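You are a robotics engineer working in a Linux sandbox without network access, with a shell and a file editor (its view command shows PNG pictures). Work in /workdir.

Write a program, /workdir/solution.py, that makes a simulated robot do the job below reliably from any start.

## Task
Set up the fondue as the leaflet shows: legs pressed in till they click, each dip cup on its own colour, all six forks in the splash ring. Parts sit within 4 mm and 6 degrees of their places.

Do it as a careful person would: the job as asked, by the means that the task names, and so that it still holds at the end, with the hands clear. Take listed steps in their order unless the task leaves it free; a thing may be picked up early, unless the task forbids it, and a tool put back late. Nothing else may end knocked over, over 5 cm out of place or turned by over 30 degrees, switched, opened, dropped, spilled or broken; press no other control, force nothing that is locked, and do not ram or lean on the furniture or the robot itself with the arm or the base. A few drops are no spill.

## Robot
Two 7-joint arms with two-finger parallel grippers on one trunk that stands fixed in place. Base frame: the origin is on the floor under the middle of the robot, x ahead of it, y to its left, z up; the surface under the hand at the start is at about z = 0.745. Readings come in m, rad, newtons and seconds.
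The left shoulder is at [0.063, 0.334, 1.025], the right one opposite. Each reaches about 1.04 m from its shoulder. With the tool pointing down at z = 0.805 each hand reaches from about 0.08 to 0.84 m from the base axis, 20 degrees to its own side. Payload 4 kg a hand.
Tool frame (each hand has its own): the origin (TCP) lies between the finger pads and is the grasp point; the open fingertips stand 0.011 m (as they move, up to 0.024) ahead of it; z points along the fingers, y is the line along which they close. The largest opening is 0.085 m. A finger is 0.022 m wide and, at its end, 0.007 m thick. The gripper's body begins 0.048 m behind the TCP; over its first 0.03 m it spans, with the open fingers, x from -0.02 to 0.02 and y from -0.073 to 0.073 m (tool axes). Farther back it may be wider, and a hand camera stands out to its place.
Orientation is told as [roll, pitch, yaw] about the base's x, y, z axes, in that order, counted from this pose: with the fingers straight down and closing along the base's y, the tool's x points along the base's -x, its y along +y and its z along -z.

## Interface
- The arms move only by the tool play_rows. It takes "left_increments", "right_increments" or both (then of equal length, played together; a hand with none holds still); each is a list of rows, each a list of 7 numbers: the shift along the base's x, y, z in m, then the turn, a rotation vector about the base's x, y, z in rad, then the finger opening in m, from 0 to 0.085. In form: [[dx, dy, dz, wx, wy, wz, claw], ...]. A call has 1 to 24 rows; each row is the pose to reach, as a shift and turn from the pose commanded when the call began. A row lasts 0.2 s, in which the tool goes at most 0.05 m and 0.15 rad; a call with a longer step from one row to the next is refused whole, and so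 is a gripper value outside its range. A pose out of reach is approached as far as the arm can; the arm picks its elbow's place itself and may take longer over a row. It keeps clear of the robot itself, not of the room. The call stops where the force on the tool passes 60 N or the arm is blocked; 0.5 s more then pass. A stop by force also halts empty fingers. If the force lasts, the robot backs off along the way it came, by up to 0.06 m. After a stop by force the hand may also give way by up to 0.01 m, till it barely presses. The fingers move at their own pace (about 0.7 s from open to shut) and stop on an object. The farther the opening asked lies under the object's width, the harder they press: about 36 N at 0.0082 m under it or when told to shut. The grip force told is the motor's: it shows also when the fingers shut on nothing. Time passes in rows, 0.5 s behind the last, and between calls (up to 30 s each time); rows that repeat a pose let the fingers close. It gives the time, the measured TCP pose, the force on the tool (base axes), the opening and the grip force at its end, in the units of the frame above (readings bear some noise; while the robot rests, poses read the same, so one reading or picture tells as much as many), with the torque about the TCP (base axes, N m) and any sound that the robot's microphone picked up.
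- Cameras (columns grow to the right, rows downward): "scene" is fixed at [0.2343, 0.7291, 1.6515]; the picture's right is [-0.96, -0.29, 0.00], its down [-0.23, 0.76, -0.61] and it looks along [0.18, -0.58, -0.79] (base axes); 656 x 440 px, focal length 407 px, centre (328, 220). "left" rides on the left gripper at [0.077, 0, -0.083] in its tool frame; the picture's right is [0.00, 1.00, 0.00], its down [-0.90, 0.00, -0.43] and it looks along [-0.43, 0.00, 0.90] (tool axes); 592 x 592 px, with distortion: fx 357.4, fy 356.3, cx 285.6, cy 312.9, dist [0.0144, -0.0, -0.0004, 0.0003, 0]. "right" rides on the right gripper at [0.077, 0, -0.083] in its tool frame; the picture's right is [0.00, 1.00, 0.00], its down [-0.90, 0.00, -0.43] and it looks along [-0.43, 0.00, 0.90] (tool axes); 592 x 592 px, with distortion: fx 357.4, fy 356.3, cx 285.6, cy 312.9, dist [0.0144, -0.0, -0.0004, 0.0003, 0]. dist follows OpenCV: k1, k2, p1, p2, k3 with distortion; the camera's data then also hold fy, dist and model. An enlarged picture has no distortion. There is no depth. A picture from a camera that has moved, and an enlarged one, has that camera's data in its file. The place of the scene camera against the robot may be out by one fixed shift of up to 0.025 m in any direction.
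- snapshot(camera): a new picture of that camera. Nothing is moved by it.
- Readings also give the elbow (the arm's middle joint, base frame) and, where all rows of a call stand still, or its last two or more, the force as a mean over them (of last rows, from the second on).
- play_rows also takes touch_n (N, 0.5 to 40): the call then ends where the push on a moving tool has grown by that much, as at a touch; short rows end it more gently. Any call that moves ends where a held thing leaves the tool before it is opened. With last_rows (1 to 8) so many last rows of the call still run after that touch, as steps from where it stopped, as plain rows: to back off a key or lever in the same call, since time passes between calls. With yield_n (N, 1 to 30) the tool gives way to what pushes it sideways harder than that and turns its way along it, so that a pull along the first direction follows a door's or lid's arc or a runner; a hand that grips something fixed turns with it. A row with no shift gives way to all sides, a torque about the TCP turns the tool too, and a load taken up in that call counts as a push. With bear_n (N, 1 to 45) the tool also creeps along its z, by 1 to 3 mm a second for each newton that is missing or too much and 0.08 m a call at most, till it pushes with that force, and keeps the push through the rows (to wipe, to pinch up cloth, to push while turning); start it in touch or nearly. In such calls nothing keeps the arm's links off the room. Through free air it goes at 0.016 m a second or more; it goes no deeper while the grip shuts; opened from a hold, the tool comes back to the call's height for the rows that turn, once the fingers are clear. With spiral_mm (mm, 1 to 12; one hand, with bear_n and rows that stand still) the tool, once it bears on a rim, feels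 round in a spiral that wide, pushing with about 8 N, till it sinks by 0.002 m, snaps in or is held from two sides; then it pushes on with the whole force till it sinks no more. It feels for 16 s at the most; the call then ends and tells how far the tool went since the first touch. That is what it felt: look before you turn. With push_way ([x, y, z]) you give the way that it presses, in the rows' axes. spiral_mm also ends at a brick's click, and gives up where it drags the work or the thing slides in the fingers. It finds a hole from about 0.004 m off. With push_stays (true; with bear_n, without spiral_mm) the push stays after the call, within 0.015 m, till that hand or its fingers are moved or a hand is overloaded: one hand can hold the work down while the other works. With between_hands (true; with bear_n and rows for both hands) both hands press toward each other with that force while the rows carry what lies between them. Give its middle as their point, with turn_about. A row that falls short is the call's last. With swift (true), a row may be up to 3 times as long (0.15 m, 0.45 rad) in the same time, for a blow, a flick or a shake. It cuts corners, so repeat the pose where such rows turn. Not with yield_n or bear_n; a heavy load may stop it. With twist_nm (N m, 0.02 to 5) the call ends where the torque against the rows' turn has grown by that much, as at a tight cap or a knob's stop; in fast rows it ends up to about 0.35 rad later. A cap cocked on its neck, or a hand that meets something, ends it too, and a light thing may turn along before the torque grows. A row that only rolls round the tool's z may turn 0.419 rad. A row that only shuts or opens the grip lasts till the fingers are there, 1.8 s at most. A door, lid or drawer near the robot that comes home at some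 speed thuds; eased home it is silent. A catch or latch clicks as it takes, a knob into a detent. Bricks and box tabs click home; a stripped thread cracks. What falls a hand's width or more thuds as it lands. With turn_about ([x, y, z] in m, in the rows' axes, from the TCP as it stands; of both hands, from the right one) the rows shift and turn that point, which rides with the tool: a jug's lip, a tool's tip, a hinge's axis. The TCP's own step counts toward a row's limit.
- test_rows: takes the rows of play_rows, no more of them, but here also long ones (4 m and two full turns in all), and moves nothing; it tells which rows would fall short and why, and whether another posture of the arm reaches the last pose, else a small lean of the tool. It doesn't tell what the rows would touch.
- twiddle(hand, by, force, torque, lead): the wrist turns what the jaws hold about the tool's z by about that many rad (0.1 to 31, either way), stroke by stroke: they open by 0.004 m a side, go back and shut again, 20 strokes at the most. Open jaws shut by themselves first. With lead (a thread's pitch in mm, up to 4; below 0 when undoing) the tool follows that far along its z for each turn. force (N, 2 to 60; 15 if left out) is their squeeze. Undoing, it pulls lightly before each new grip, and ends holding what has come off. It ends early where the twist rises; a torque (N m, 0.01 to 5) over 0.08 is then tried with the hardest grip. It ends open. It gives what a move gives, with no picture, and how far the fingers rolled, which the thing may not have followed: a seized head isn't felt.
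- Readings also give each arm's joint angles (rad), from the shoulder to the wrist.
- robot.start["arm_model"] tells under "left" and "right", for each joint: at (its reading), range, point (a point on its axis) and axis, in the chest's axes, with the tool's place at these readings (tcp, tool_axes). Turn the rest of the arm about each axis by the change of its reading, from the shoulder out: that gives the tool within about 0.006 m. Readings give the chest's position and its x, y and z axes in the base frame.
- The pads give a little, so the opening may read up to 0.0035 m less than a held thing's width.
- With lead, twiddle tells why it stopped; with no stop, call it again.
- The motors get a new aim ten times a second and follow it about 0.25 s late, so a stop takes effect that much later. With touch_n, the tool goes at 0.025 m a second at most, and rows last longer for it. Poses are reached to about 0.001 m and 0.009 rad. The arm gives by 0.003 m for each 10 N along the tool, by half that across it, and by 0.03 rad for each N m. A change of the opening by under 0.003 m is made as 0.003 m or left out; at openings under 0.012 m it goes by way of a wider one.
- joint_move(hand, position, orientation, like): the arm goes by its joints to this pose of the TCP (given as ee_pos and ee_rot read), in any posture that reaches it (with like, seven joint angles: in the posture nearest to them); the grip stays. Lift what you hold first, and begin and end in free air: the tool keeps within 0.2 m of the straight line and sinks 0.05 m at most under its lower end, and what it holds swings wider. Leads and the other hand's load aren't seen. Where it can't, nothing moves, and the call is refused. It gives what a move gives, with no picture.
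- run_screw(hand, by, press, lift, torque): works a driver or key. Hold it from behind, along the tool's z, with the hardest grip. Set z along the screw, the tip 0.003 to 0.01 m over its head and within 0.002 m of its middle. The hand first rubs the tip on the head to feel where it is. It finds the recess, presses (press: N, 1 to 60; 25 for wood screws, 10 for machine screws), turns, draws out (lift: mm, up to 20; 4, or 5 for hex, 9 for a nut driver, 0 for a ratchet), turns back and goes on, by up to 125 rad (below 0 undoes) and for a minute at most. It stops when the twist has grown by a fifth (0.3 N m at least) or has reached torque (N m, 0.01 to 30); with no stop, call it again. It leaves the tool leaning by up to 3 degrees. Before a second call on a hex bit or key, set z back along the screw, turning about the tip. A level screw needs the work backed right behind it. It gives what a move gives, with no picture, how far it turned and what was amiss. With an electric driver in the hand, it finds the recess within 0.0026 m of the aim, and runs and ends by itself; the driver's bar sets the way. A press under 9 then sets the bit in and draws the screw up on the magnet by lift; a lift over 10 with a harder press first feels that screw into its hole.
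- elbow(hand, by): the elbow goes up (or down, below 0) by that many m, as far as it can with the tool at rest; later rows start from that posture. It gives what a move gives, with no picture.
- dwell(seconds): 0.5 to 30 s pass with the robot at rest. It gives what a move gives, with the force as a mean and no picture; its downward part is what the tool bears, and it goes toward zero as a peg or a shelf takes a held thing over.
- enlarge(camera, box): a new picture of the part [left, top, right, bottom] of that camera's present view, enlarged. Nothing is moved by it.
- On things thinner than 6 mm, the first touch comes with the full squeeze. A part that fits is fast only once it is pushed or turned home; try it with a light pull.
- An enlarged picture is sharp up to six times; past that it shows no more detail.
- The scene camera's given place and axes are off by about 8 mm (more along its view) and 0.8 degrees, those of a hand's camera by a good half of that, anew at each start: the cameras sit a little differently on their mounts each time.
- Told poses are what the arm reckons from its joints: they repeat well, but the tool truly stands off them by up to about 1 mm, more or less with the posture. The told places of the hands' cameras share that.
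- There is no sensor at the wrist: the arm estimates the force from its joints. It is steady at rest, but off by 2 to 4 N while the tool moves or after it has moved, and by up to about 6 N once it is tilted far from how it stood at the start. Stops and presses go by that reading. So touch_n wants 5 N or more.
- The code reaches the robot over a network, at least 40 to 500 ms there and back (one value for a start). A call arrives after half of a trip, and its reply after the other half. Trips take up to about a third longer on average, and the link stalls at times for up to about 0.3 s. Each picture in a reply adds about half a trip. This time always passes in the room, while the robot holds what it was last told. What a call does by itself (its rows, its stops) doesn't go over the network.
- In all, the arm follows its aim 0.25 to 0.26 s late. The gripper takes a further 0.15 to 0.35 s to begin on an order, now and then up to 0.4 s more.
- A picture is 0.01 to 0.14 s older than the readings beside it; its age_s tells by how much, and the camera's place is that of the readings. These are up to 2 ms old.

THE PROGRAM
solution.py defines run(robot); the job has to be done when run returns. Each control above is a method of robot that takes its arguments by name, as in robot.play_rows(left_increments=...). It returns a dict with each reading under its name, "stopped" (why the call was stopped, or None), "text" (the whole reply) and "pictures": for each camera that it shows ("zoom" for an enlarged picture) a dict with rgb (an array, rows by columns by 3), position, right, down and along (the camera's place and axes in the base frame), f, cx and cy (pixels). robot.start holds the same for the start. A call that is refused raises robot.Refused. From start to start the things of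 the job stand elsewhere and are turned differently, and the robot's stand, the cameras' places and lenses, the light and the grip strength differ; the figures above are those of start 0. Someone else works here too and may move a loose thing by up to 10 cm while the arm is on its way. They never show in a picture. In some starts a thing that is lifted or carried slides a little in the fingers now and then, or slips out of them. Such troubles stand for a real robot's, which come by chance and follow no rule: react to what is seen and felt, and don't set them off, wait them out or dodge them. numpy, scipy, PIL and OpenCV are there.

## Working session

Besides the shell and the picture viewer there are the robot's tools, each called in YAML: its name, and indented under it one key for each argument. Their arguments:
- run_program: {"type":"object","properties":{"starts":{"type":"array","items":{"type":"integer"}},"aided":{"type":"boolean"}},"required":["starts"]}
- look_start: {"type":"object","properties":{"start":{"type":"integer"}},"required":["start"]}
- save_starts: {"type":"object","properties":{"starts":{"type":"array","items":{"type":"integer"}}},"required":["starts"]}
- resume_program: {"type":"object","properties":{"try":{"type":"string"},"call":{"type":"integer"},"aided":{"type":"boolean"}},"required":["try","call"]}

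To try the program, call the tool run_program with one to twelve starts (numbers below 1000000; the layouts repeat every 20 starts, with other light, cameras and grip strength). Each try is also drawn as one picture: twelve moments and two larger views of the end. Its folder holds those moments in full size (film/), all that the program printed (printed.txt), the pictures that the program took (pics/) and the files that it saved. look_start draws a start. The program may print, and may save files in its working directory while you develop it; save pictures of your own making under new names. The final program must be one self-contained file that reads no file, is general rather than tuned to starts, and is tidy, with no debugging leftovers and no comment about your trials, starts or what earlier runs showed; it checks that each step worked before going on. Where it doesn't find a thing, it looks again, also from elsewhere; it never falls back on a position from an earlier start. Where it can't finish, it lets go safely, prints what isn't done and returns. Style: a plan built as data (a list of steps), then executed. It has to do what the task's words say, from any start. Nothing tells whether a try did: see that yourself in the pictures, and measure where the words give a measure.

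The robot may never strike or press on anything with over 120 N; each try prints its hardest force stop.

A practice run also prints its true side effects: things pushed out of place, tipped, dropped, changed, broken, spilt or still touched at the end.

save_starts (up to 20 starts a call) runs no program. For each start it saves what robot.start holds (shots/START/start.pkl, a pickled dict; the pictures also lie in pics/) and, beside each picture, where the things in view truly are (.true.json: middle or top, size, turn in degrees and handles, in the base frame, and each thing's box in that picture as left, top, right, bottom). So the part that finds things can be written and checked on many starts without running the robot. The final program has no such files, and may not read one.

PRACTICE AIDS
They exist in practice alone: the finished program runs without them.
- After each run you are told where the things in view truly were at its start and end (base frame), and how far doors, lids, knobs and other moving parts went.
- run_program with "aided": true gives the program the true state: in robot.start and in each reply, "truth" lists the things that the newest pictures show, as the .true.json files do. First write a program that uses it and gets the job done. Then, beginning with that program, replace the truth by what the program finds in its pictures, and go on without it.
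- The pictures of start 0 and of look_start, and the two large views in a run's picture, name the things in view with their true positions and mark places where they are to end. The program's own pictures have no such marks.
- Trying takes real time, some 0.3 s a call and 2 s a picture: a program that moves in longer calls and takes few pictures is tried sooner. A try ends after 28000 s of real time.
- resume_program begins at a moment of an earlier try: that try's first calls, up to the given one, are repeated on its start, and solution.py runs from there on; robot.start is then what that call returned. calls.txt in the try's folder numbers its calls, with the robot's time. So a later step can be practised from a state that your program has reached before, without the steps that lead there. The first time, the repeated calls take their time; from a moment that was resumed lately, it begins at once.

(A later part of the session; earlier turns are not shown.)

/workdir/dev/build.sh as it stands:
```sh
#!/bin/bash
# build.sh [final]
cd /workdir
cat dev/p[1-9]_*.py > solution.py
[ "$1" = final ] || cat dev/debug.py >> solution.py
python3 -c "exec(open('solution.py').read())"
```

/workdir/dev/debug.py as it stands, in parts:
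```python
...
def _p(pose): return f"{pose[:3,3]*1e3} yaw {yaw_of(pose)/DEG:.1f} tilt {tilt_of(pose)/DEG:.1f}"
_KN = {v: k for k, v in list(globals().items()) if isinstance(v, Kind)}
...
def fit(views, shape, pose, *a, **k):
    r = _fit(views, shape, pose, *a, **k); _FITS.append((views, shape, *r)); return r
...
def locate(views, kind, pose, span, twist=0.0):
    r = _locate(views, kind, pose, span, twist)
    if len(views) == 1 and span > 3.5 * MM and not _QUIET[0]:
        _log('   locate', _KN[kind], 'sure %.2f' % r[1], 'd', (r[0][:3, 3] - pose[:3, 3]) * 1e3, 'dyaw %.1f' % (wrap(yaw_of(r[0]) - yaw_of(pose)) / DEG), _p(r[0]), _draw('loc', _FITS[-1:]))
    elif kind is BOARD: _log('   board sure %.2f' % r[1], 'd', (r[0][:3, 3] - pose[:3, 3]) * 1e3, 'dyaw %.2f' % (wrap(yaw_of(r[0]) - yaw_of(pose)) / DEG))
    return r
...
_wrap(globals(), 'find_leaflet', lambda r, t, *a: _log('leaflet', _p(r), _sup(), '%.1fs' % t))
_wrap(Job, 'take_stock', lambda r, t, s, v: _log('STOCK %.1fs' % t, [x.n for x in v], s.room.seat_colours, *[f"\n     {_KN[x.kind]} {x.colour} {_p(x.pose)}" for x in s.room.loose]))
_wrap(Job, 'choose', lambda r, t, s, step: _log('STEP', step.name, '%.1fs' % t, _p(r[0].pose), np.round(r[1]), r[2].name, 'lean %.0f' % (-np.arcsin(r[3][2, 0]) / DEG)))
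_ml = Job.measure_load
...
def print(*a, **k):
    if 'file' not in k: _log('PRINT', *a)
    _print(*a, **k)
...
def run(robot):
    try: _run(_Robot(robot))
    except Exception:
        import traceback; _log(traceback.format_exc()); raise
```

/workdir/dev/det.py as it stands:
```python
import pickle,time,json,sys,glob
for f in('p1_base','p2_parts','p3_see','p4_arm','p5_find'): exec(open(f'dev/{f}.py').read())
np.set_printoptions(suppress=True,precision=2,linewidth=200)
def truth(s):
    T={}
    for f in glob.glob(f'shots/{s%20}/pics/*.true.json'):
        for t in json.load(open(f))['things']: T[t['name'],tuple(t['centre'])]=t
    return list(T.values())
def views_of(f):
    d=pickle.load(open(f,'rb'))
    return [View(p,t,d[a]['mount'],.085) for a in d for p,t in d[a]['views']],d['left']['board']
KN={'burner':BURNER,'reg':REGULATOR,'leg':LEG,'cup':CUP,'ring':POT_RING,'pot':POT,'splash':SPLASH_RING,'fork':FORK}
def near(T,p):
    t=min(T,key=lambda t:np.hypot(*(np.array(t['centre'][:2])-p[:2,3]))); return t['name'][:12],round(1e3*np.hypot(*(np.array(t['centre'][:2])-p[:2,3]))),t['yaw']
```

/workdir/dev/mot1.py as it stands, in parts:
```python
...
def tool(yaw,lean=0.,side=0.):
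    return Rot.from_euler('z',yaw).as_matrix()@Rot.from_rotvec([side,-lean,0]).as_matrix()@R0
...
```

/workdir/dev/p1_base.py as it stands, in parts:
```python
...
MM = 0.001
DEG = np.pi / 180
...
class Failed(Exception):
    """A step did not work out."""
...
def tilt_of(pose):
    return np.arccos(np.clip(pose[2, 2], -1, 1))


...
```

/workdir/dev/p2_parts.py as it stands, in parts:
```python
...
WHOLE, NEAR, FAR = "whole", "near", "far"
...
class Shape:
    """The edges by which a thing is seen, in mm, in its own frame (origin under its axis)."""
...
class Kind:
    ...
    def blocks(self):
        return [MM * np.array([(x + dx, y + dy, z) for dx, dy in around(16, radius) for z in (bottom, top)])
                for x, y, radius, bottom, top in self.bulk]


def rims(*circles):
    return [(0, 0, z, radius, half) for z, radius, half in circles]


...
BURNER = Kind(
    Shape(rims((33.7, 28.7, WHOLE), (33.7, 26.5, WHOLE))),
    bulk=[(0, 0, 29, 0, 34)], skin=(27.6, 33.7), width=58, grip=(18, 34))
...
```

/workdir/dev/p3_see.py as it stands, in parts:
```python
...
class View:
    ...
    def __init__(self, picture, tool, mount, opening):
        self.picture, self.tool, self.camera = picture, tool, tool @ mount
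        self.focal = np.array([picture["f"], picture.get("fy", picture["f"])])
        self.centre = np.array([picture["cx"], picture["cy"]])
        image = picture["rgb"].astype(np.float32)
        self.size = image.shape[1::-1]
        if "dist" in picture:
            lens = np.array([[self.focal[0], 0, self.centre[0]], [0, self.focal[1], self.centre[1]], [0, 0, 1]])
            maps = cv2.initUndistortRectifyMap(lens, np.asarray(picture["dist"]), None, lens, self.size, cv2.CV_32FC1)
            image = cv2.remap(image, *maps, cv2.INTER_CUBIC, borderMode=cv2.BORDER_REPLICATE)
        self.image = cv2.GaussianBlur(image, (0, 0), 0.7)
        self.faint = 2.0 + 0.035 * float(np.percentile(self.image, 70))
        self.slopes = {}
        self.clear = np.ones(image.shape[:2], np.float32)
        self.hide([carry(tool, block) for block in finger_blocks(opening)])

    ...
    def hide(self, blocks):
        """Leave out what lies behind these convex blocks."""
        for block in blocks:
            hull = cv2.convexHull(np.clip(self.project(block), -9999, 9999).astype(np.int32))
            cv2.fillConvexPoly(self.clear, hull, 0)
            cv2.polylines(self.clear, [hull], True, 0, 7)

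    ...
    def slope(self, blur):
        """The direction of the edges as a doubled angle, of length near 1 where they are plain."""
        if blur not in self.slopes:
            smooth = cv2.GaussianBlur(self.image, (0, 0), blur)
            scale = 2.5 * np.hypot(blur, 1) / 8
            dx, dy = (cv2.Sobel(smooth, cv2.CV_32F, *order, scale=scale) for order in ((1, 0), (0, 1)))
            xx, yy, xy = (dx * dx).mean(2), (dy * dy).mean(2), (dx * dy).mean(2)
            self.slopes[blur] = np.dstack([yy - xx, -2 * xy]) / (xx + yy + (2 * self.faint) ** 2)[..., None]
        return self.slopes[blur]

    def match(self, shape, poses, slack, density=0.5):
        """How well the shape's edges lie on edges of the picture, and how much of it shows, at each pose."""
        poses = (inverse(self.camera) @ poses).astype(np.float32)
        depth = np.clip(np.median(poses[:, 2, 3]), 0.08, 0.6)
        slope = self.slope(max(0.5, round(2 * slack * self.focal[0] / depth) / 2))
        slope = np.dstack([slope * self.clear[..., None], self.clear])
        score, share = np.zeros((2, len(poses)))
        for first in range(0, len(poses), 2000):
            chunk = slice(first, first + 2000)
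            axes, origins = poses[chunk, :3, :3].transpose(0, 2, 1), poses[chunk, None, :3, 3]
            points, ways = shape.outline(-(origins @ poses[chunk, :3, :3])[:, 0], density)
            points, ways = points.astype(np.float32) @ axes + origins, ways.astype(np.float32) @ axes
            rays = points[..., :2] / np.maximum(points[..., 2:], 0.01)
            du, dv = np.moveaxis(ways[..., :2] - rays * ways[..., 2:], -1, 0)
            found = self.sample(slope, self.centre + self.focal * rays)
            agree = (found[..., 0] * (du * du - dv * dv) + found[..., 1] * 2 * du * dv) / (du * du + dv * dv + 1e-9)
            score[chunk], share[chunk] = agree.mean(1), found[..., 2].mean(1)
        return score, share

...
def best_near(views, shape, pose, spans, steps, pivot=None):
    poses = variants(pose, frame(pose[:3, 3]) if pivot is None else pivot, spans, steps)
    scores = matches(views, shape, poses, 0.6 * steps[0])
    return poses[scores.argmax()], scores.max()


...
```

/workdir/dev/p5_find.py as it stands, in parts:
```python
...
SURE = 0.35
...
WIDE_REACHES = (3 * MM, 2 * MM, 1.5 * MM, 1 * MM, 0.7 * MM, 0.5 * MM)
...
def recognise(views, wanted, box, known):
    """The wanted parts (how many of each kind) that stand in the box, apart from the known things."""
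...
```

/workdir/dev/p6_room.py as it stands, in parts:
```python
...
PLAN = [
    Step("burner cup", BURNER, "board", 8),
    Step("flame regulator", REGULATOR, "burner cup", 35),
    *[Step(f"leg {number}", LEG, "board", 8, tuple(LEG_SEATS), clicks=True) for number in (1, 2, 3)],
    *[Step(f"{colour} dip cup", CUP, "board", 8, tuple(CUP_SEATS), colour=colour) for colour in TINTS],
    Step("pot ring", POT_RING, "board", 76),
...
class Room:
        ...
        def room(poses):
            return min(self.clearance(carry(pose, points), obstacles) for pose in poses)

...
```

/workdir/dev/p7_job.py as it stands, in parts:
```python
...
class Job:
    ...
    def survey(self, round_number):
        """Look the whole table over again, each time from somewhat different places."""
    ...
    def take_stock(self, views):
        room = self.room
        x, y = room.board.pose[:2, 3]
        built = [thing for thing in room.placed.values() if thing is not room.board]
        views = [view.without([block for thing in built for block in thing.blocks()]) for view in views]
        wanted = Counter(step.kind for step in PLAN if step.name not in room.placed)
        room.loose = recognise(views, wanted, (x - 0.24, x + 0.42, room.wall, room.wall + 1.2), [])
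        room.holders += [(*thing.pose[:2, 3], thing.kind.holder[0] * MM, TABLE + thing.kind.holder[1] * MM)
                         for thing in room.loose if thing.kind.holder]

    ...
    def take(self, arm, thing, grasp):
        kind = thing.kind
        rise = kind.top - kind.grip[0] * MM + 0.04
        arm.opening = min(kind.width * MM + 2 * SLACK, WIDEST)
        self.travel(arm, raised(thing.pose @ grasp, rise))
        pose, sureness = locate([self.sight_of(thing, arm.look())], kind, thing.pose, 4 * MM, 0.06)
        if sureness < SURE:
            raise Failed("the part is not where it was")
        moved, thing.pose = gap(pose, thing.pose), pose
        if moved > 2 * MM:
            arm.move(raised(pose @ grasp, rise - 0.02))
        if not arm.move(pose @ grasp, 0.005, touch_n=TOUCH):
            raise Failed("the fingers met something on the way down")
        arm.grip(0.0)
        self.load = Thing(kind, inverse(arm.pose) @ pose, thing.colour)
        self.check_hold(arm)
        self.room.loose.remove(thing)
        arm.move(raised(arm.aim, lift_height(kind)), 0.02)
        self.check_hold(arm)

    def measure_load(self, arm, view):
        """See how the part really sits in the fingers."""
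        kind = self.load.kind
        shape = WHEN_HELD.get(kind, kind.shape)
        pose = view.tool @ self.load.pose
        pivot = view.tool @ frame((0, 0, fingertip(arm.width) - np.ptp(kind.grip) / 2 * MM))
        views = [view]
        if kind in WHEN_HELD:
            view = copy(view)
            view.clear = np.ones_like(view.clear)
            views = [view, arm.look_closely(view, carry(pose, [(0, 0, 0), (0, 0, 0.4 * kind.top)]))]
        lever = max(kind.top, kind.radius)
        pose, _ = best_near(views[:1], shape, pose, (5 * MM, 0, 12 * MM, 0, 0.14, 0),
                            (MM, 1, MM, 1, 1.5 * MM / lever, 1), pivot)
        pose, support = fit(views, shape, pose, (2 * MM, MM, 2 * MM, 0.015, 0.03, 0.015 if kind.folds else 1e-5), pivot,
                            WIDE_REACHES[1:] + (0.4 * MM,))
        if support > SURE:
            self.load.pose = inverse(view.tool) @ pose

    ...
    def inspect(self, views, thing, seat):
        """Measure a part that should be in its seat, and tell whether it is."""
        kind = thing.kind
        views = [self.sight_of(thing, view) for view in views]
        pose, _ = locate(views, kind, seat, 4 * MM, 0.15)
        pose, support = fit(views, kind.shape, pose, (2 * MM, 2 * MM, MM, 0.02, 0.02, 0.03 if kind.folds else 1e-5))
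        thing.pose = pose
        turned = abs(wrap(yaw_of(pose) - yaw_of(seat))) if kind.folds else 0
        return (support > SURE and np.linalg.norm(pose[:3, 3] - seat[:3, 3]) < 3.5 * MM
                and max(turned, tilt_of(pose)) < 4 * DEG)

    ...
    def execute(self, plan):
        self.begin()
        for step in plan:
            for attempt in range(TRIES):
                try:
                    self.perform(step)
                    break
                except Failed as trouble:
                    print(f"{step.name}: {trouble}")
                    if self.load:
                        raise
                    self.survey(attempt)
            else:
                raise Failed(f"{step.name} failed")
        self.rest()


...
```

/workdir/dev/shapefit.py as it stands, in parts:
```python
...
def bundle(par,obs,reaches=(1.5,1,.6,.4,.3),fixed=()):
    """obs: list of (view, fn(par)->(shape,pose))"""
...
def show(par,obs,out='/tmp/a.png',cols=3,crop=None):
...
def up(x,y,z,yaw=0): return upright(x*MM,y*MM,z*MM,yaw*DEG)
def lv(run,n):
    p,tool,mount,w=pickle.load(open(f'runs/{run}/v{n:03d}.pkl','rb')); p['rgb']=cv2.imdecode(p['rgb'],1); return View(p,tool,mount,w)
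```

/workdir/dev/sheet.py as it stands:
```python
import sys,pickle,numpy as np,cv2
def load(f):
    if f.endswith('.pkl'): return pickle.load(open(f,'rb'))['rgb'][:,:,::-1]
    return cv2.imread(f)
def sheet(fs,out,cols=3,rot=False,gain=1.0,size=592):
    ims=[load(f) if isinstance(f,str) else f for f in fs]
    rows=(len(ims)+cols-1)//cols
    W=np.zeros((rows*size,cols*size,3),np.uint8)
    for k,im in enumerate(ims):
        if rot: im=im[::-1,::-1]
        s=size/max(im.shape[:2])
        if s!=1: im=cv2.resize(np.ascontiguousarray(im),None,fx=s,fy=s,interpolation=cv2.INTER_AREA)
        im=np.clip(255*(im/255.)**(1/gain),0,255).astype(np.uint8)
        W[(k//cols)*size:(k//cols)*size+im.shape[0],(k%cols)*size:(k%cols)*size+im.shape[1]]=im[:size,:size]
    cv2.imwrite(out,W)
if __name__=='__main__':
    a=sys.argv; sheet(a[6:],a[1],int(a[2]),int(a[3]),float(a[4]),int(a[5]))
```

```bash
cd /workdir && grep -v '^     [A-Z]' runs/009_start3/log.txt | cut -c1-220 | head -130
```

```text
   0.0 c1      . play_ r  [ 413.6 -200.7 1131.8] F [-0.4, 0.7, -0.1] w 85.2 q3 -0.86 q7 2.611 
   0.8 c2      . joint r  [ 329.9 -330.6 1139.7] F [0.2, 1.0, 1.3] w 85.2 q3 -0.044 q7 2.752 
   3.9 c3      . play_ l  [ 487.5  239.  1100.4] F [0.5, 0.5, -0.3] w 85.2 q3 -0.389 q7 2.822 
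   5.0 c4      . joint l  [ 329.9  330.3 1140. ] F [-0.8, -0.1, -0.7] w 85.2 q3 0.002 q7 2.751 
   7.0 c5      . joint l  [ 420.2  120.1 1080. ] F [-0.9, -0.2, -0.8] w 85.2 q3 -0.075 q7 2.719 
   9.4 c7      . joint l  [441.5  76.2 999.8] F [-0.7, 1.0, 0.8] w 85.2 q3 0.005 q7 1.052 
  15.9 c9      . joint l  [ 441.1   76.1 1000.2] F [-0.9, 0.5, -1.0] w 85.2 q3 -0.056 q7 2.719 
  22.0 c11      . joint l  [ 401.2  156.3 1080.2] F [0.5, 0.7, -1.4] w 85.2 q3 -0.03 q7 2.74 
  24.0 c13      . joint l  [ 611.9  155.9 1059.8] F [0.3, -0.7, -0.1] w 85.2 q3 0.012 q7 2.749 
  27.1 c15      . joint l  [ 641.4  376.6 1069.9] F [-1.5, 0.1, 1.4] w 85.2 q3 0.002 q7 2.744 
  29.5 c17      . joint l  [ 441.6  406.  1100.3] F [1.2, 1.5, -0.2] w 85.2 q3 -0.005 q7 2.745 
  32.6 c18 cal [443.9  77.9 745. ] yaw -86.7 tilt 0.0 [array([-0.8, -2.8,  7. ]), array([-3.6,  6.8, -0. ])] 1.00 1.00 1.00 0.99 0.42 0.97
  32.6 c19      . joint l  [ 329.9  516.1 1140. ] F [-0.6, -0.7, 1.1] w 85.2 q3 0.18 q7 2.756 
  36.0 c20      . joint r  [ 443.9   77.6 1000.1] F [-0.7, -1.8, 3.2] w 85.2 q3 -0.03 q7 1.033 
  41.9 c22      . joint r  [444.2  77.5 999.7] F [1.8, 0.2, 2.7] w 85.2 q3 -0.009 q7 2.744 
  48.0 c24      . joint r  [ 403.6   -2.3 1080.7] F [-0.2, -0.1, 1.9] w 85.2 q3 -0.021 q7 2.742 
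  49.9 c26      . joint r  [ 605.7   -7.6 1060.1] F [-0.7, -0.3, 2.0] w 85.2 q3 0.021 q7 2.752 
  53.4 c28      . joint r  [ 643.9 -221.9 1070.1] F [-0.9, 1.3, 2.1] w 85.2 q3 -0.019 q7 2.74 
  56.2 c30      . joint r  [ 443.7 -251.5 1099.9] F [0.0, -0.2, 1.9] w 85.2 q3 -0.035 q7 2.737 
  59.5 c31 cal [443.9  77.5 745. ] yaw -86.8 tilt 0.0 [array([ 1.6,  0. , -1.6]), array([ 9.8, -1.3, -8.6])] 1.00 1.00 1.00 0.97 0.97 0.99
  59.5 c31 leaflet [725.   98.1 745. ] yaw -1.7 tilt 0.0 0.90 1.1s
  59.5 c31 STOCK 25.3s [8, 9, 10, 11, 12, 13, 20, 21, 22, 23, 24, 25] {(122, 50): 'white', (-122, 50): 'blue', (122, -50): 'yellow', (-122, -50): 'green'} 
  59.5 c31 STEP burner cup 0.1s [323.  300.5 745. ] yaw 0.0 tilt 0.0 [0 0] left lean -10
  59.5 c32      . joint r  [ 329.6 -363.6 1140.1] F [1.4, -0.3, 1.8] w 85.2 q3 0.009 q7 2.745 
  88.2 c33      . joint l  [324.6 301.9 859.8] F [-0.8, 0.9, 1.0] w 85.2 q3 -0.042 q7 2.512 
  91.6 c34      . play_ l  [324.1 301.8 840.1] F [-0.8, 0.5, -0.9] w 78.5 q3 -0.051 q7 2.524 
  93.0 c35    locate BURNER sure 0.81 d [ 0.4 -0.5  0. ] dyaw -0.0 [323.4 300.  745. ] yaw 0.0 tilt 0.0 [26]
  93.0 c36      . play_ l {'touch_n': 7} [324.8 301.4 784. ] F [-1.0, -0.2, 0.4] w 78.5 q3 -0.082 q7 2.552 
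  96.5 c37      . play_ l  [325.  301.3 784.4] F [-1.1, -0.6, 2.6] w 58.0 q3 -0.08 q7 2.548 
  98.4 c38      . play_ l  [324.3 301.8 844.7] F [-1.7, 0.1, -1.5] w 58.0 q3 -0.045 q7 2.525 
  99.9 c39      . play_ l  [324.9 301.8 884.7] F [0.3, 0.2, -1.0] w 58.0 q3 -0.045 q7 2.494 
 101.1 c40      . joint l  [446.3  78.  884.1] F [-0.2, 1.3, -0.8] w 58.0 q3 0.021 q7 2.423 
 103.6 c41      . play_ l  [446.   77.9 830.8] F [-1.9, 0.3, -0.3] w 58.0 q3 0.0 q7 2.433 
 104.7 c42    load 0.67 slid [-1.8 -0.4  3.2] turned deg [ 0.2 -0.4  0. ] foot [-2.  -0.5  3.2] [27]
 104.7 c42    board sure 0.71 d [-0.1  0.1  0. ] dyaw 0.05
 104.7 c42    host True 0.79 [443.8  77.6 745. ] yaw -86.7 tilt 0.0 [27]
 104.7 c43      . play_ l  [444.7  77.8 817. ] F [-0.7, -0.4, -0.4] w 58.0 q3 -0.005 q7 2.436 
 106.2 c44      . play_ l {'touch_n': 7} [445.   77.7 792.6] F [0.0, -0.3, 6.4] w 58.0 q3 0.009 q7 2.457 
 109.0 c44    let go at [444.   77.3 749.7] yaw -26.7 tilt 0.2 level 4.7
 109.0 c45      . play_ l  [444.9  77.7 792.6] F [0.2, -1.4, 1.5] w 78.5 q3 0.009 q7 2.456 
 110.7 c46      . play_ l  [444.6  77.9 845.7] F [-0.1, 0.7, -0.7] w 78.5 q3 0.002 q7 2.426 
 112.0 c47    inspect BURNER True 0.62 0.69 off [-0.9 -0.4  0.6] dyaw -0.0 tilt 0.7 [28]
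 112.0 c47 STEP flame regulator 0.1s [417.5 319.1 745. ] yaw -12.5 tilt 0.0 [0 0] left lean -0
 112.0 c48      . play_ l  [444.3  78.4 865.5] F [0.3, -0.9, -0.5] w 48.4 q3 -0.002 q7 2.416 
 113.9 c49      . joint l  [417.3 319.5 866.2] F [-1.2, -0.9, -0.4] w 48.4 q3 -0.033 q7 2.267 
 116.1 c50      . play_ l  [417.2 318.7 829.5] F [-1.8, -0.8, -1.0] w 48.4 q3 -0.035 q7 2.255 
 117.0 c51    locate REGULATOR sure 0.84 d [ 0.1 -0.3  0. ] dyaw -0.0 [417.6 318.8 745. ] yaw -12.6 tilt 0.0 [29]
 117.0 c52      . play_ l {'touch_n': 7} [417.9 318.8 780.3] F [0.4, -0.1, 0.0] w 48.0 q3 -0.033 q7 2.239 
 120.1 c53      . play_ l  [417.8 318.8 780.3] F [0.4, -0.2, 0.3] w 27.1 q3 -0.033 q7 2.238 
 122.1 c54      . play_ l  [417.2 318.8 841.1] F [0.3, -0.1, -0.5] w 27.1 q3 -0.059 q7 2.239 
 123.6 c55      . play_ l  [418.1 319.1 880.3] F [-1.2, -1.3, -0.5] w 27.1 q3 -0.038 q7 2.264 
 124.6 c56      . joint l  [442.9  76.9 879.6] F [-1.3, 1.2, -1.1] w 27.1 q3 -0.012 q7 2.487 
 126.9 c57      . play_ l  [443.2  77.3 847.7] F [-0.7, 0.5, 0.4] w 27.1 q3 -0.019 q7 2.48 
 127.8 c58    load 0.57 slid [ 0.2 -0.4 -0.3] turned deg [0.  0.8 0.1] foot [ 0.4 -0.4 -0.3] [30]
 127.8 c58    board sure 0.80 d [-0.   0.2  0. ] dyaw 0.02
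 127.8 c58    host True 0.80 0.74 [443.4  77.5 753.6] yaw -26.7 tilt 0.7 [30]
 127.8 c59      . play_ l  [442.9  78.6 829.4] F [-1.2, -1.2, 0.2] w 27.1 q3 -0.017 q7 2.47 
 129.5 c60      . play_ l {'touch_n': 7} [443.6  77.5 815.3] F [-0.1, -0.7, 0.6] w 26.8 q3 -0.021 q7 2.463 ["stopped in row 8 (left hand): the force on the tool changed by as much as was asked; the commanded pose now lie
 131.8 c60    let go at [443.5  77.3 780.3] yaw -56.6 tilt 0.2 level 35.3
 131.8 c61      . play_ l  [443.6  77.5 815.3] F [0.1, -0.7, 0.3] w 48.0 q3 -0.021 q7 2.463 
 133.1 c62      . play_ l  [443.6  77.6 864.8] F [-0.9, -0.8, -0.6] w 48.0 q3 -0.038 q7 2.459 
 134.4 c63    inspect REGULATOR False 0.84 0.85 off [ 0.3 -0.3  0.2] dyaw -4.9 tilt 0.4 [31]
 134.4 c63 PRINT flame regulator: the part does not sit right
 134.4 c64      . joint l  [ 454.   158.1 1080.3] F [-0.4, 0.0, -1.1] w 48.0 q3 -0.051 q7 2.73 
 137.5 c65      . play_ l  [ 454.   157.9 1080.1] F [-0.4, -0.1, -1.0] w 84.8 q3 -0.051 q7 2.728 
 139.0 c67      . joint l  [ 663.9  158.2 1059.2] F [-1.1, -0.8, 0.3] w 84.8 q3 -0.016 q7 2.744 
 142.7 c69      . joint l  [ 683.7  377.7 1069.7] F [-0.6, -0.6, -1.4] w 84.8 q3 0.005 q7 2.744 
 144.8 c71      . joint l  [ 493.8  407.6 1100.6] F [-0.2, -1.2, -0.7] w 84.8 q3 -0.017 q7 2.738 
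 148.3 c73      . joint l  [ 329.6  516.1 1139.6] F [-0.9, -1.5, 0.1] w 84.8 q3 0.159 q7 2.759 
 150.8 c74      . joint r  [ 453.6   -2.8 1080.1] F [-0.6, -1.9, 1.4] w 85.2 q3 -0.014 q7 2.74 
 154.5 c76      . joint r  [ 620.   -26.9 1060.3] F [-1.6, 0.4, 1.3] w 85.2 q3 0.017 q7 2.751 
 157.8 c78      . joint r  [ 684.4 -223.6 1070.2] F [-0.9, -0.4, 1.1] w 85.2 q3 0.031 q7 2.749 
 160.7 c80      . joint r  [ 493.8 -251.4 1100.4] F [1.0, 1.0, 1.3] w 85.2 q3 -0.03 q7 2.731 
 164.4 c81    board sure 0.95 d [ 0.3 -0.2 -0. ] dyaw -0.02
 164.4 c81 STOCK 16.4s [32, 33, 34, 35, 36, 37, 38, 39] {(122, 50): 'white', (-122, 50): 'blue', (122, -50): 'yellow', (-122, -50): 'green'} 
 164.4 c81 PRINT flame regulator: the part was not found
 164.4 c82      . joint r  [ 363.3  -30.8 1080.1] F [0.2, 0.2, 1.7] w 85.2 q3 -0.047 q7 2.327 
 184.0 c84      . joint r  [ 573.8  -30.8 1059.6] F [-0.5, -1.8, 0.3] w 85.2 q3 -0.031 q7 2.335 
 187.0 c86      . joint r  [ 603.5 -251.5 1070.2] F [0.6, 1.0, 1.6] w 85.2 q3 0.019 q7 2.353 
 189.2 c88      . joint r  [ 403.5 -281.6 1099.7] F [1.5, 0.6, 1.9] w 85.2 q3 -0.023 q7 2.342 
 192.1 c90      . joint r  [ 329.6 -363.7 1140.2] F [0.7, -1.4, -0.8] w 85.2 q3 0.014 q7 2.747 
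 194.7 c91      . joint l  [ 363.1  186.7 1079.9] F [-1.8, -0.3, 0.2] w 84.8 q3 -0.152 q7 2.332 
 197.8 c93      . joint l  [ 573.6  187.1 1060. ] F [-1.1, -0.6, -1.6] w 84.8 q3 -0.037 q7 2.327 
 200.6 c95      . joint l  [ 603.7  407.5 1070.3] F [-0.9, -1.6, -1.5] w 84.8 q3 -0.012 q7 2.344 
 203.1 c97      . joint l  [ 403.2  437.2 1100. ] F [-0.9, 0.0, 0.6] w 84.8 q3 0.012 q7 2.34 
 205.8 c98    board sure 0.94 d [-0.1  0.  -0. ] dyaw -0.00
 205.8 c98 STOCK 17.3s [40, 41, 42, 43, 44, 45, 46, 47] {(122, 50): 'white', (-122, 50): 'blue', (122, -50): 'yellow', (-122, -50): 'green'} 
 205.8 c98 PRINT flame regulator: the part was not found
 205.8 c99      . joint l  [ 419.5  109.6 1079.8] F [0.7, 0.6, -0.3] w 84.8 q3 -0.051 q7 1.925 
 226.9 c101      . joint l  [ 629.9  110.5 1060. ] F [-0.6, -1.9, -1.4] w 84.8 q3 0.002 q7 1.941 
 230.3 c103      . joint l  [ 659.4  330.3 1069.9] F [-0.1, -1.0, -1.7] w 84.8 q3 -0.01 q7 1.946 
 232.7 c105      . joint l  [ 459.3  360.1 1099.9] F [-0.6, -1.0, 0.2] w 84.8 q3 -0.03 q7 1.939 
 235.9 c107      . joint l  [ 329.9  516.2 1140.2] F [-0.7, -0.7, -1.7] w 84.8 q3 0.152 q7 2.752 
 239.5 c108      . joint r  [ 419.8   45.2 1079.8] F [-0.4, -0.9, 3.7] w 85.2 q3 -0.014 q7 1.937 
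 243.5 c110      . joint r  [ 587.6   17.2 1060.3] F [0.2, -0.6, 0.4] w 85.2 q3 0.026 q7 1.955 
 246.6 c112      . joint r  [ 660.  -176.2 1070.1] F [-0.9, -1.0, 1.8] w 85.2 q3 0.049 q7 1.955 
 248.7 c114      . joint r  [ 459.6 -205.5 1100.6] F [-0.6, -0.3, 1.8] w 85.2 q3 -0.017 q7 1.943 
 252.2 c115    board sure 0.94 d [-0.1  0.1  0. ] dyaw 0.01
 252.2 c115 STOCK 17.6s [48, 49, 50, 51, 52, 53, 54, 55] {(122, 50): 'white', (-122, 50): 'blue', (122, -50): 'yellow', (-122, -50): 'green'} 
 252.2 c115 PRINT flame regulator: the part was not found
 252.2 c116      . joint r  [ 419.2  -49.6 1080.3] F [1.2, -2.0, 2.5] w 85.2 q3 -0.012 q7 2.737 
 273.7 c118      . joint r  [ 629.1  -50.6 1059.8] F [0.6, -1.0, 2.9] w 85.2 q3 0.024 q7 2.751 
 277.3 c120      . joint r  [ 659.6 -270.4 1070.6] F [0.7, 0.2, 0.9] w 85.2 q3 -0.01 q7 2.744 
 279.7 c122      . joint r  [ 459.3 -300.8 1100.2] F [-0.2, 0.6, 1.4] w 85.2 q3 -0.059 q7 2.735 
 283.1 c124      . joint r  [ 329.9 -364.6 1140.3] F [0.6, -0.8, 2.1] w 85.2 q3 0.03 q7 2.751 
 285.3 c125      . joint l  [ 419.2  205.  1080.2] F [-1.2, 1.3, -2.4] w 84.8 q3 -0.014 q7 2.744 
 288.2 c127      . joint l  [ 629.3  205.2 1060. ] F [-1.2, -0.3, -1.8] w 84.8 q3 -0.026 q7 2.733 
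 291.4 c129      . joint l  [ 659.3  425.1 1069.9] F [-0.9, -0.4, -0.1] w 84.8 q3 -0.021 q7 2.74 
 294.4 c131      . joint l  [ 459.6  454.5 1100.7] F [0.2, 0.0, -2.0] w 84.8 q3 -0.028 q7 2.744 
 297.8 c132    board sure 0.94 d [ 0.1  0.  -0. ] dyaw -0.01
 297.8 c132 STOCK 17.0s [56, 57, 58, 59, 60, 61, 62, 63] {(122, 50): 'white', (-122, 50): 'blue', (122, -50): 'yellow', (-122, -50): 'green'} 
 297.8 c132 PRINT flame regulator: the part was not found
 297.8 c133      . joint l  [ 364.2  128.2 1080.5] F [-1.3, 0.5, -0.5] w 84.8 q3 -0.061 q7 2.339 
 319.2 c135      . joint l  [ 573.9  129.1 1060.2] F [-0.6, 1.2, -0.1] w 84.8 q3 0.003 q7 2.349 
 322.1 c137      . joint l  [ 603.7  347.5 1070.4] F [-0.7, -0.5, -1.2] w 84.8 q3 -0.024 q7 2.339 
 325.1 c139      . joint l  [ 403.1  377.8 1099.9] F [0.0, 0.5, -1.9] w 84.8 q3 -0.017 q7 2.344 
 328.0 c141      . joint l  [ 329.7  515.6 1140.2] F [-0.6, -0.4, -0.3] w 84.8 q3 0.195 q7 2.756 
 330.4 c142      . joint r  [ 363.6   27.6 1080.5] F [0.0, -0.9, 1.5] w 85.2 q3 -0.061 q7 2.325 
 333.7 c144      . joint r  [ 573.6   26.9 1060.5] F [-1.0, -0.5, 1.4] w 85.2 q3 -0.005 q7 2.342 
 336.9 c146      . joint r  [ 603.8 -192.  1070.3] F [0.0, 0.6, 1.2] w 85.2 q3 0.021 q7 2.356 
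 340.0 c148      . joint r  [ 403.  -222.4 1099.9] F [1.2, 0.6, 1.5] w 85.2 q3 -0.047 q7 2.335 
 343.0 c149    board sure 0.94 d [-0.1 -0.  -0. ] dyaw -0.01
 343.0 c149 STOCK 18.2s [64, 65, 66, 67, 68, 69, 70, 71] {(122, 50): 'white', (-122, 50): 'blue', (122, -50): 'yellow', (-122, -50): 'green'} 
 343.0 c149 PRINT Stopped: flame regulator failed
```

View /workdir/start0/pics/000_scene.png

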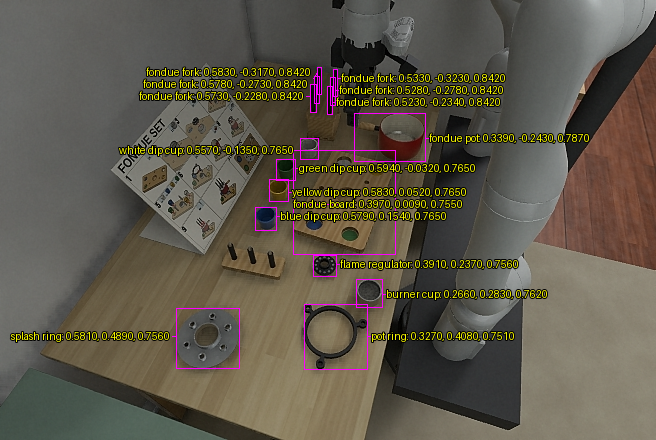

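```bash
cd /workdir && cat > /tmp/b.py <<'E'
import sys; sys.path.insert(0,'dev')
from shapefit import *
R='009_start3'
v26,v27,v28=lv(R,26),lv(R,27),lv(R,28)
def sh(p,hand=False):
    c=[(p['zi'],p['ri'],FAR),(p['zin'],p['rin'],NEAR),(p['zo'],p['ro'],FAR),(p['zon'],p['ron'],NEAR)]
    if hand: c+=[(p['zb'],p['rb'],NEAR)]
    return Shape(rims(*c))
par=dict(zi=32.7,ri=25.5,zin=34,rin=26.3,zo=33.7,ro=28.8,zon=33.5,ron=28.7,zb=2,rb=28.8,x1=323.4,y1=300,x2=443.4,y2=77.5,x3=444.5,y3=77.8,z3=791.3)
obs=[(v26,lambda p:(sh(p),up(p['x1'],p['y1'],745))),(v28,lambda p:(sh(p),up(p['x2'],p['y2'],753))),(v27,lambda p:(sh(p,1),up(p['x3'],p['y3'],p['z3'])))]
print(v27.tool[:3,3])
par=bundle(par,obs,reaches=(1,.6,.4,.3),fixed=('zo','zon','zin','rb'))
show(par,obs)
E
python3 /tmp/b.py; cat runs/009_start3/printed.txt | tail -30
```

```text
[0.45 0.08 0.83]
n 276 med 0.15 zi=32.70±0.26 ri=25.68±0.14 rin=26.25±0.09 ro=28.95±0.09 ron=28.87±0.08 zb=-2.04±0.59 x1=323.20±0.08 y1=299.76±0.08 x2=442.81±0.10 y2=77.02±0.06 x3=444.25±0.11 y3=77.32±0.06 z3=790.84±0.15
flame regulator: the part does not sit right
flame regulator: the part was not found
flame regulator: the part was not found
flame regulator: the part was not found
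flame regulator: the part was not found
Stopped: flame regulator failed
```

View /tmp/a.png

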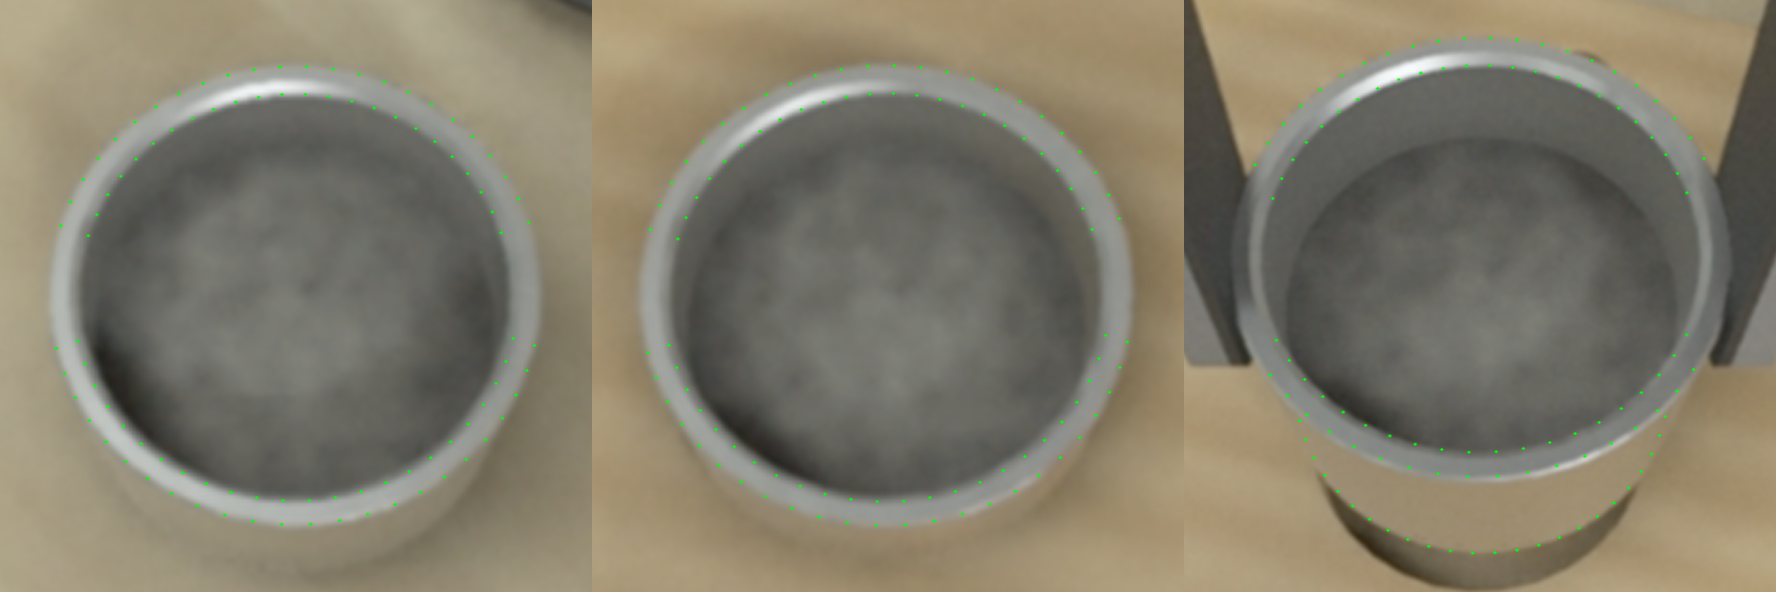

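```bash
cd /workdir && python3 - <<'E'
import re
s=open('dev/p2_parts.py').read()
s=s.replace("Shape(rims((33.7, 28.7, WHOLE), (33.7, 26.5, WHOLE))),","Shape(rims((33.6, 28.9, WHOLE), (32.7, 25.7, FAR), (34, 26.2, NEAR))),")
open('dev/p2_parts.py','w').write(s)
s=open('dev/p3_see.py').read()
s=s.replace('''        self.slopes = {}
''','''        self.slopes, self.masked = {}, {}
''')
s=s.replace('''        """Leave out what lies behind these convex blocks."""
''','''        """Leave out what lies behind these convex blocks."""
        self.masked = {}
''')
s=s.replace('''        """The direction of the edges as a doubled angle, of length near 1 where they are plain."""''','''        """The direction of the edges as a doubled angle, of length near 1 where they are plain, and the mask."""''')
s=s.replace('''        return self.slopes[blur]
''','''        if blur not in self.masked:
            self.masked[blur] = np.dstack([self.slopes[blur] * self.clear[..., None], self.clear])
        return self.masked[blur]
''')
s=s.replace('''        slope = np.dstack([slope * self.clear[..., None], self.clear])
''','')
open('dev/p3_see.py','w').write(s)
E
cat > /tmp/prof.py <<'E'
import sys; sys.path.insert(0,'dev')
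from det import *
exec(open('dev/p6_room.py').read())
import cProfile,pstats
views,board=views_of('runs/008_start3/survey.pkl')
x,y=board[:2,3]
wanted=Counter(s.kind for s in PLAN)
def f():
    global found
    found=recognise(views,wanted,(x-.24,x+.42,y-.58,y+.62),[])
cProfile.run('f()','/tmp/p')
pstats.Stats('/tmp/p').sort_stats('cumtime').print_stats(14)
T=truth(3)
print([near(T,t.pose)[:2] for t in found])
E
python3 /tmp/prof.py | cut -c1-170
```

```text
Thu Dec 24 19:05:45 2026    /tmp/p

         2551730 function calls (2551722 primitive calls) in 19.330 seconds

   Ordered by: cumulative time
   List reduced from 212 to 14 due to restriction <14>

   ncalls  tottime  percall  cumtime  percall filename:lineno(function)
        1    0.000    0.000   19.330   19.330 {built-in method builtins.exec}
        1    0.000    0.000   19.330   19.330 <string>:1(<module>)
        1    0.000    0.000   19.330   19.330 /tmp/prof.py:8(f)
        1    0.005    0.005   19.330   19.330 <string>:110(recognise)
     2196    7.149    0.003   16.257    0.007 <string>:72(match)
        8    0.332    0.041   14.095    1.762 <string>:178(likely_places)
     5507    4.802    0.001    6.218    0.001 <string>:19(outline)
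       82    0.001    0.000    3.948    0.048 <string>:100(locate)
       82    0.001    0.000    2.004    0.024 <string>:148(fit)
       82    0.056    0.001    2.001    0.024 <string>:120(adjust)
      200    0.004    0.000    1.908    0.010 <string>:114(matches)
      118    0.001    0.000    1.702    0.014 <string>:164(best_near)
    12651    0.014    0.000    1.559    0.000 <string>:48(sample)
    12651    1.482    0.000    1.482    0.000 {remap}


[('yellow dip c', 0), ('blue dip cup', 1), ('burner cup', 0), ('fondue fork', 1), ('fondue fork', 1), ('fondue fork', 1), ('fondue fork', 1), ('green dip cu', 1), ('pot r
```

```bash
cd /workdir && python3 - <<'E'
s=open('dev/p7_job.py').read()
s=s.replace('''        wanted = Counter(step.kind for step in PLAN if step.name not in room.placed)
        room.loose = recognise(views, wanted, (x - 0.24, x + 0.42, room.wall, room.wall + 1.2), [])
''','''        room.loose = [thing for thing in room.loose if locate(views, thing.kind, thing.pose, 2 * MM)[1] > SURE]
        wanted = Counter(step.kind for step in PLAN if step.name not in room.placed)
        wanted -= Counter(thing.kind for thing in room.loose)
        room.loose += recognise(views, wanted, (x - 0.24, x + 0.42, room.wall, room.wall + 1.2), room.loose)
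''')
s=s.replace('''        if sureness < SURE:
            raise Failed("the part is not where it was")
''','''        if sureness < SURE:
            self.room.loose.remove(thing)
            raise Failed("the part is not where it was")
''')
s=s.replace('''        pose, _ = best_near(views[:1], shape, pose, (5 * MM, 0, 12 * MM, 0, 0.14, 0),
                            (MM, 1, MM, 1, 1.5 * MM / lever, 1), pivot)
        pose, support = fit(views, shape, pose, (2 * MM, MM, 2 * MM, 0.015, 0.03, 0.015 if kind.folds else 1e-5), pivot,
                            WIDE_REACHES[1:] + (0.4 * MM,))
        if support > SURE:
''','''        slid, _ = best_near(views[:1], shape, pose, (5 * MM, 0, 12 * MM, 0, 0.14, 0),
                            (MM, 1, MM, 1, 1.5 * MM / lever, 1), pivot)
        spread = (2 * MM, MM, 2 * MM, 0.015, 0.03, 0.015 if kind.folds else 1e-5)
        fits = [fit(views, shape, start, spread, pivot, WIDE_REACHES[2:] + (0.4 * MM,)) for start in (pose, slid)]
        pose, support = fits[1] if fits[1][1] > fits[0][1] + 0.05 else fits[0]
        if support > SURE:
''')
s=s.replace('''                    if self.load:
                        raise
                    self.survey(attempt)
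''','''                    if self.load:
                        raise
                    if attempt > 1 or not any(thing.kind is step.kind and thing.colour == step.colour for thing in self.room.loose):
                        self.survey(attempt)
''')
s=s.replace("and max(turned, tilt_of(pose)) < 4 * DEG)","and max(turned, tilt_of(pose)) < 5 * DEG)")
open('dev/p7_job.py','w').write(s)
s=open('dev/debug.py').read()
s=s.replace('''[x.n for x in v], s.room.seat_colours, *[f"\\n     {_KN[x.kind]} {x.colour} {_p(x.pose)}" for x in s.room.loose]))''','''v[0].n, v[-1].n, *[f"{_KN[x.kind][:3]}{x.colour[:1]}({x.pose[0,3]*1e3:.0f},{x.pose[1,3]*1e3:.0f})" for x in s.room.loose]))''')
open('dev/debug.py','w').write(s)
E
dev/build.sh
```

```text
(no output)
```

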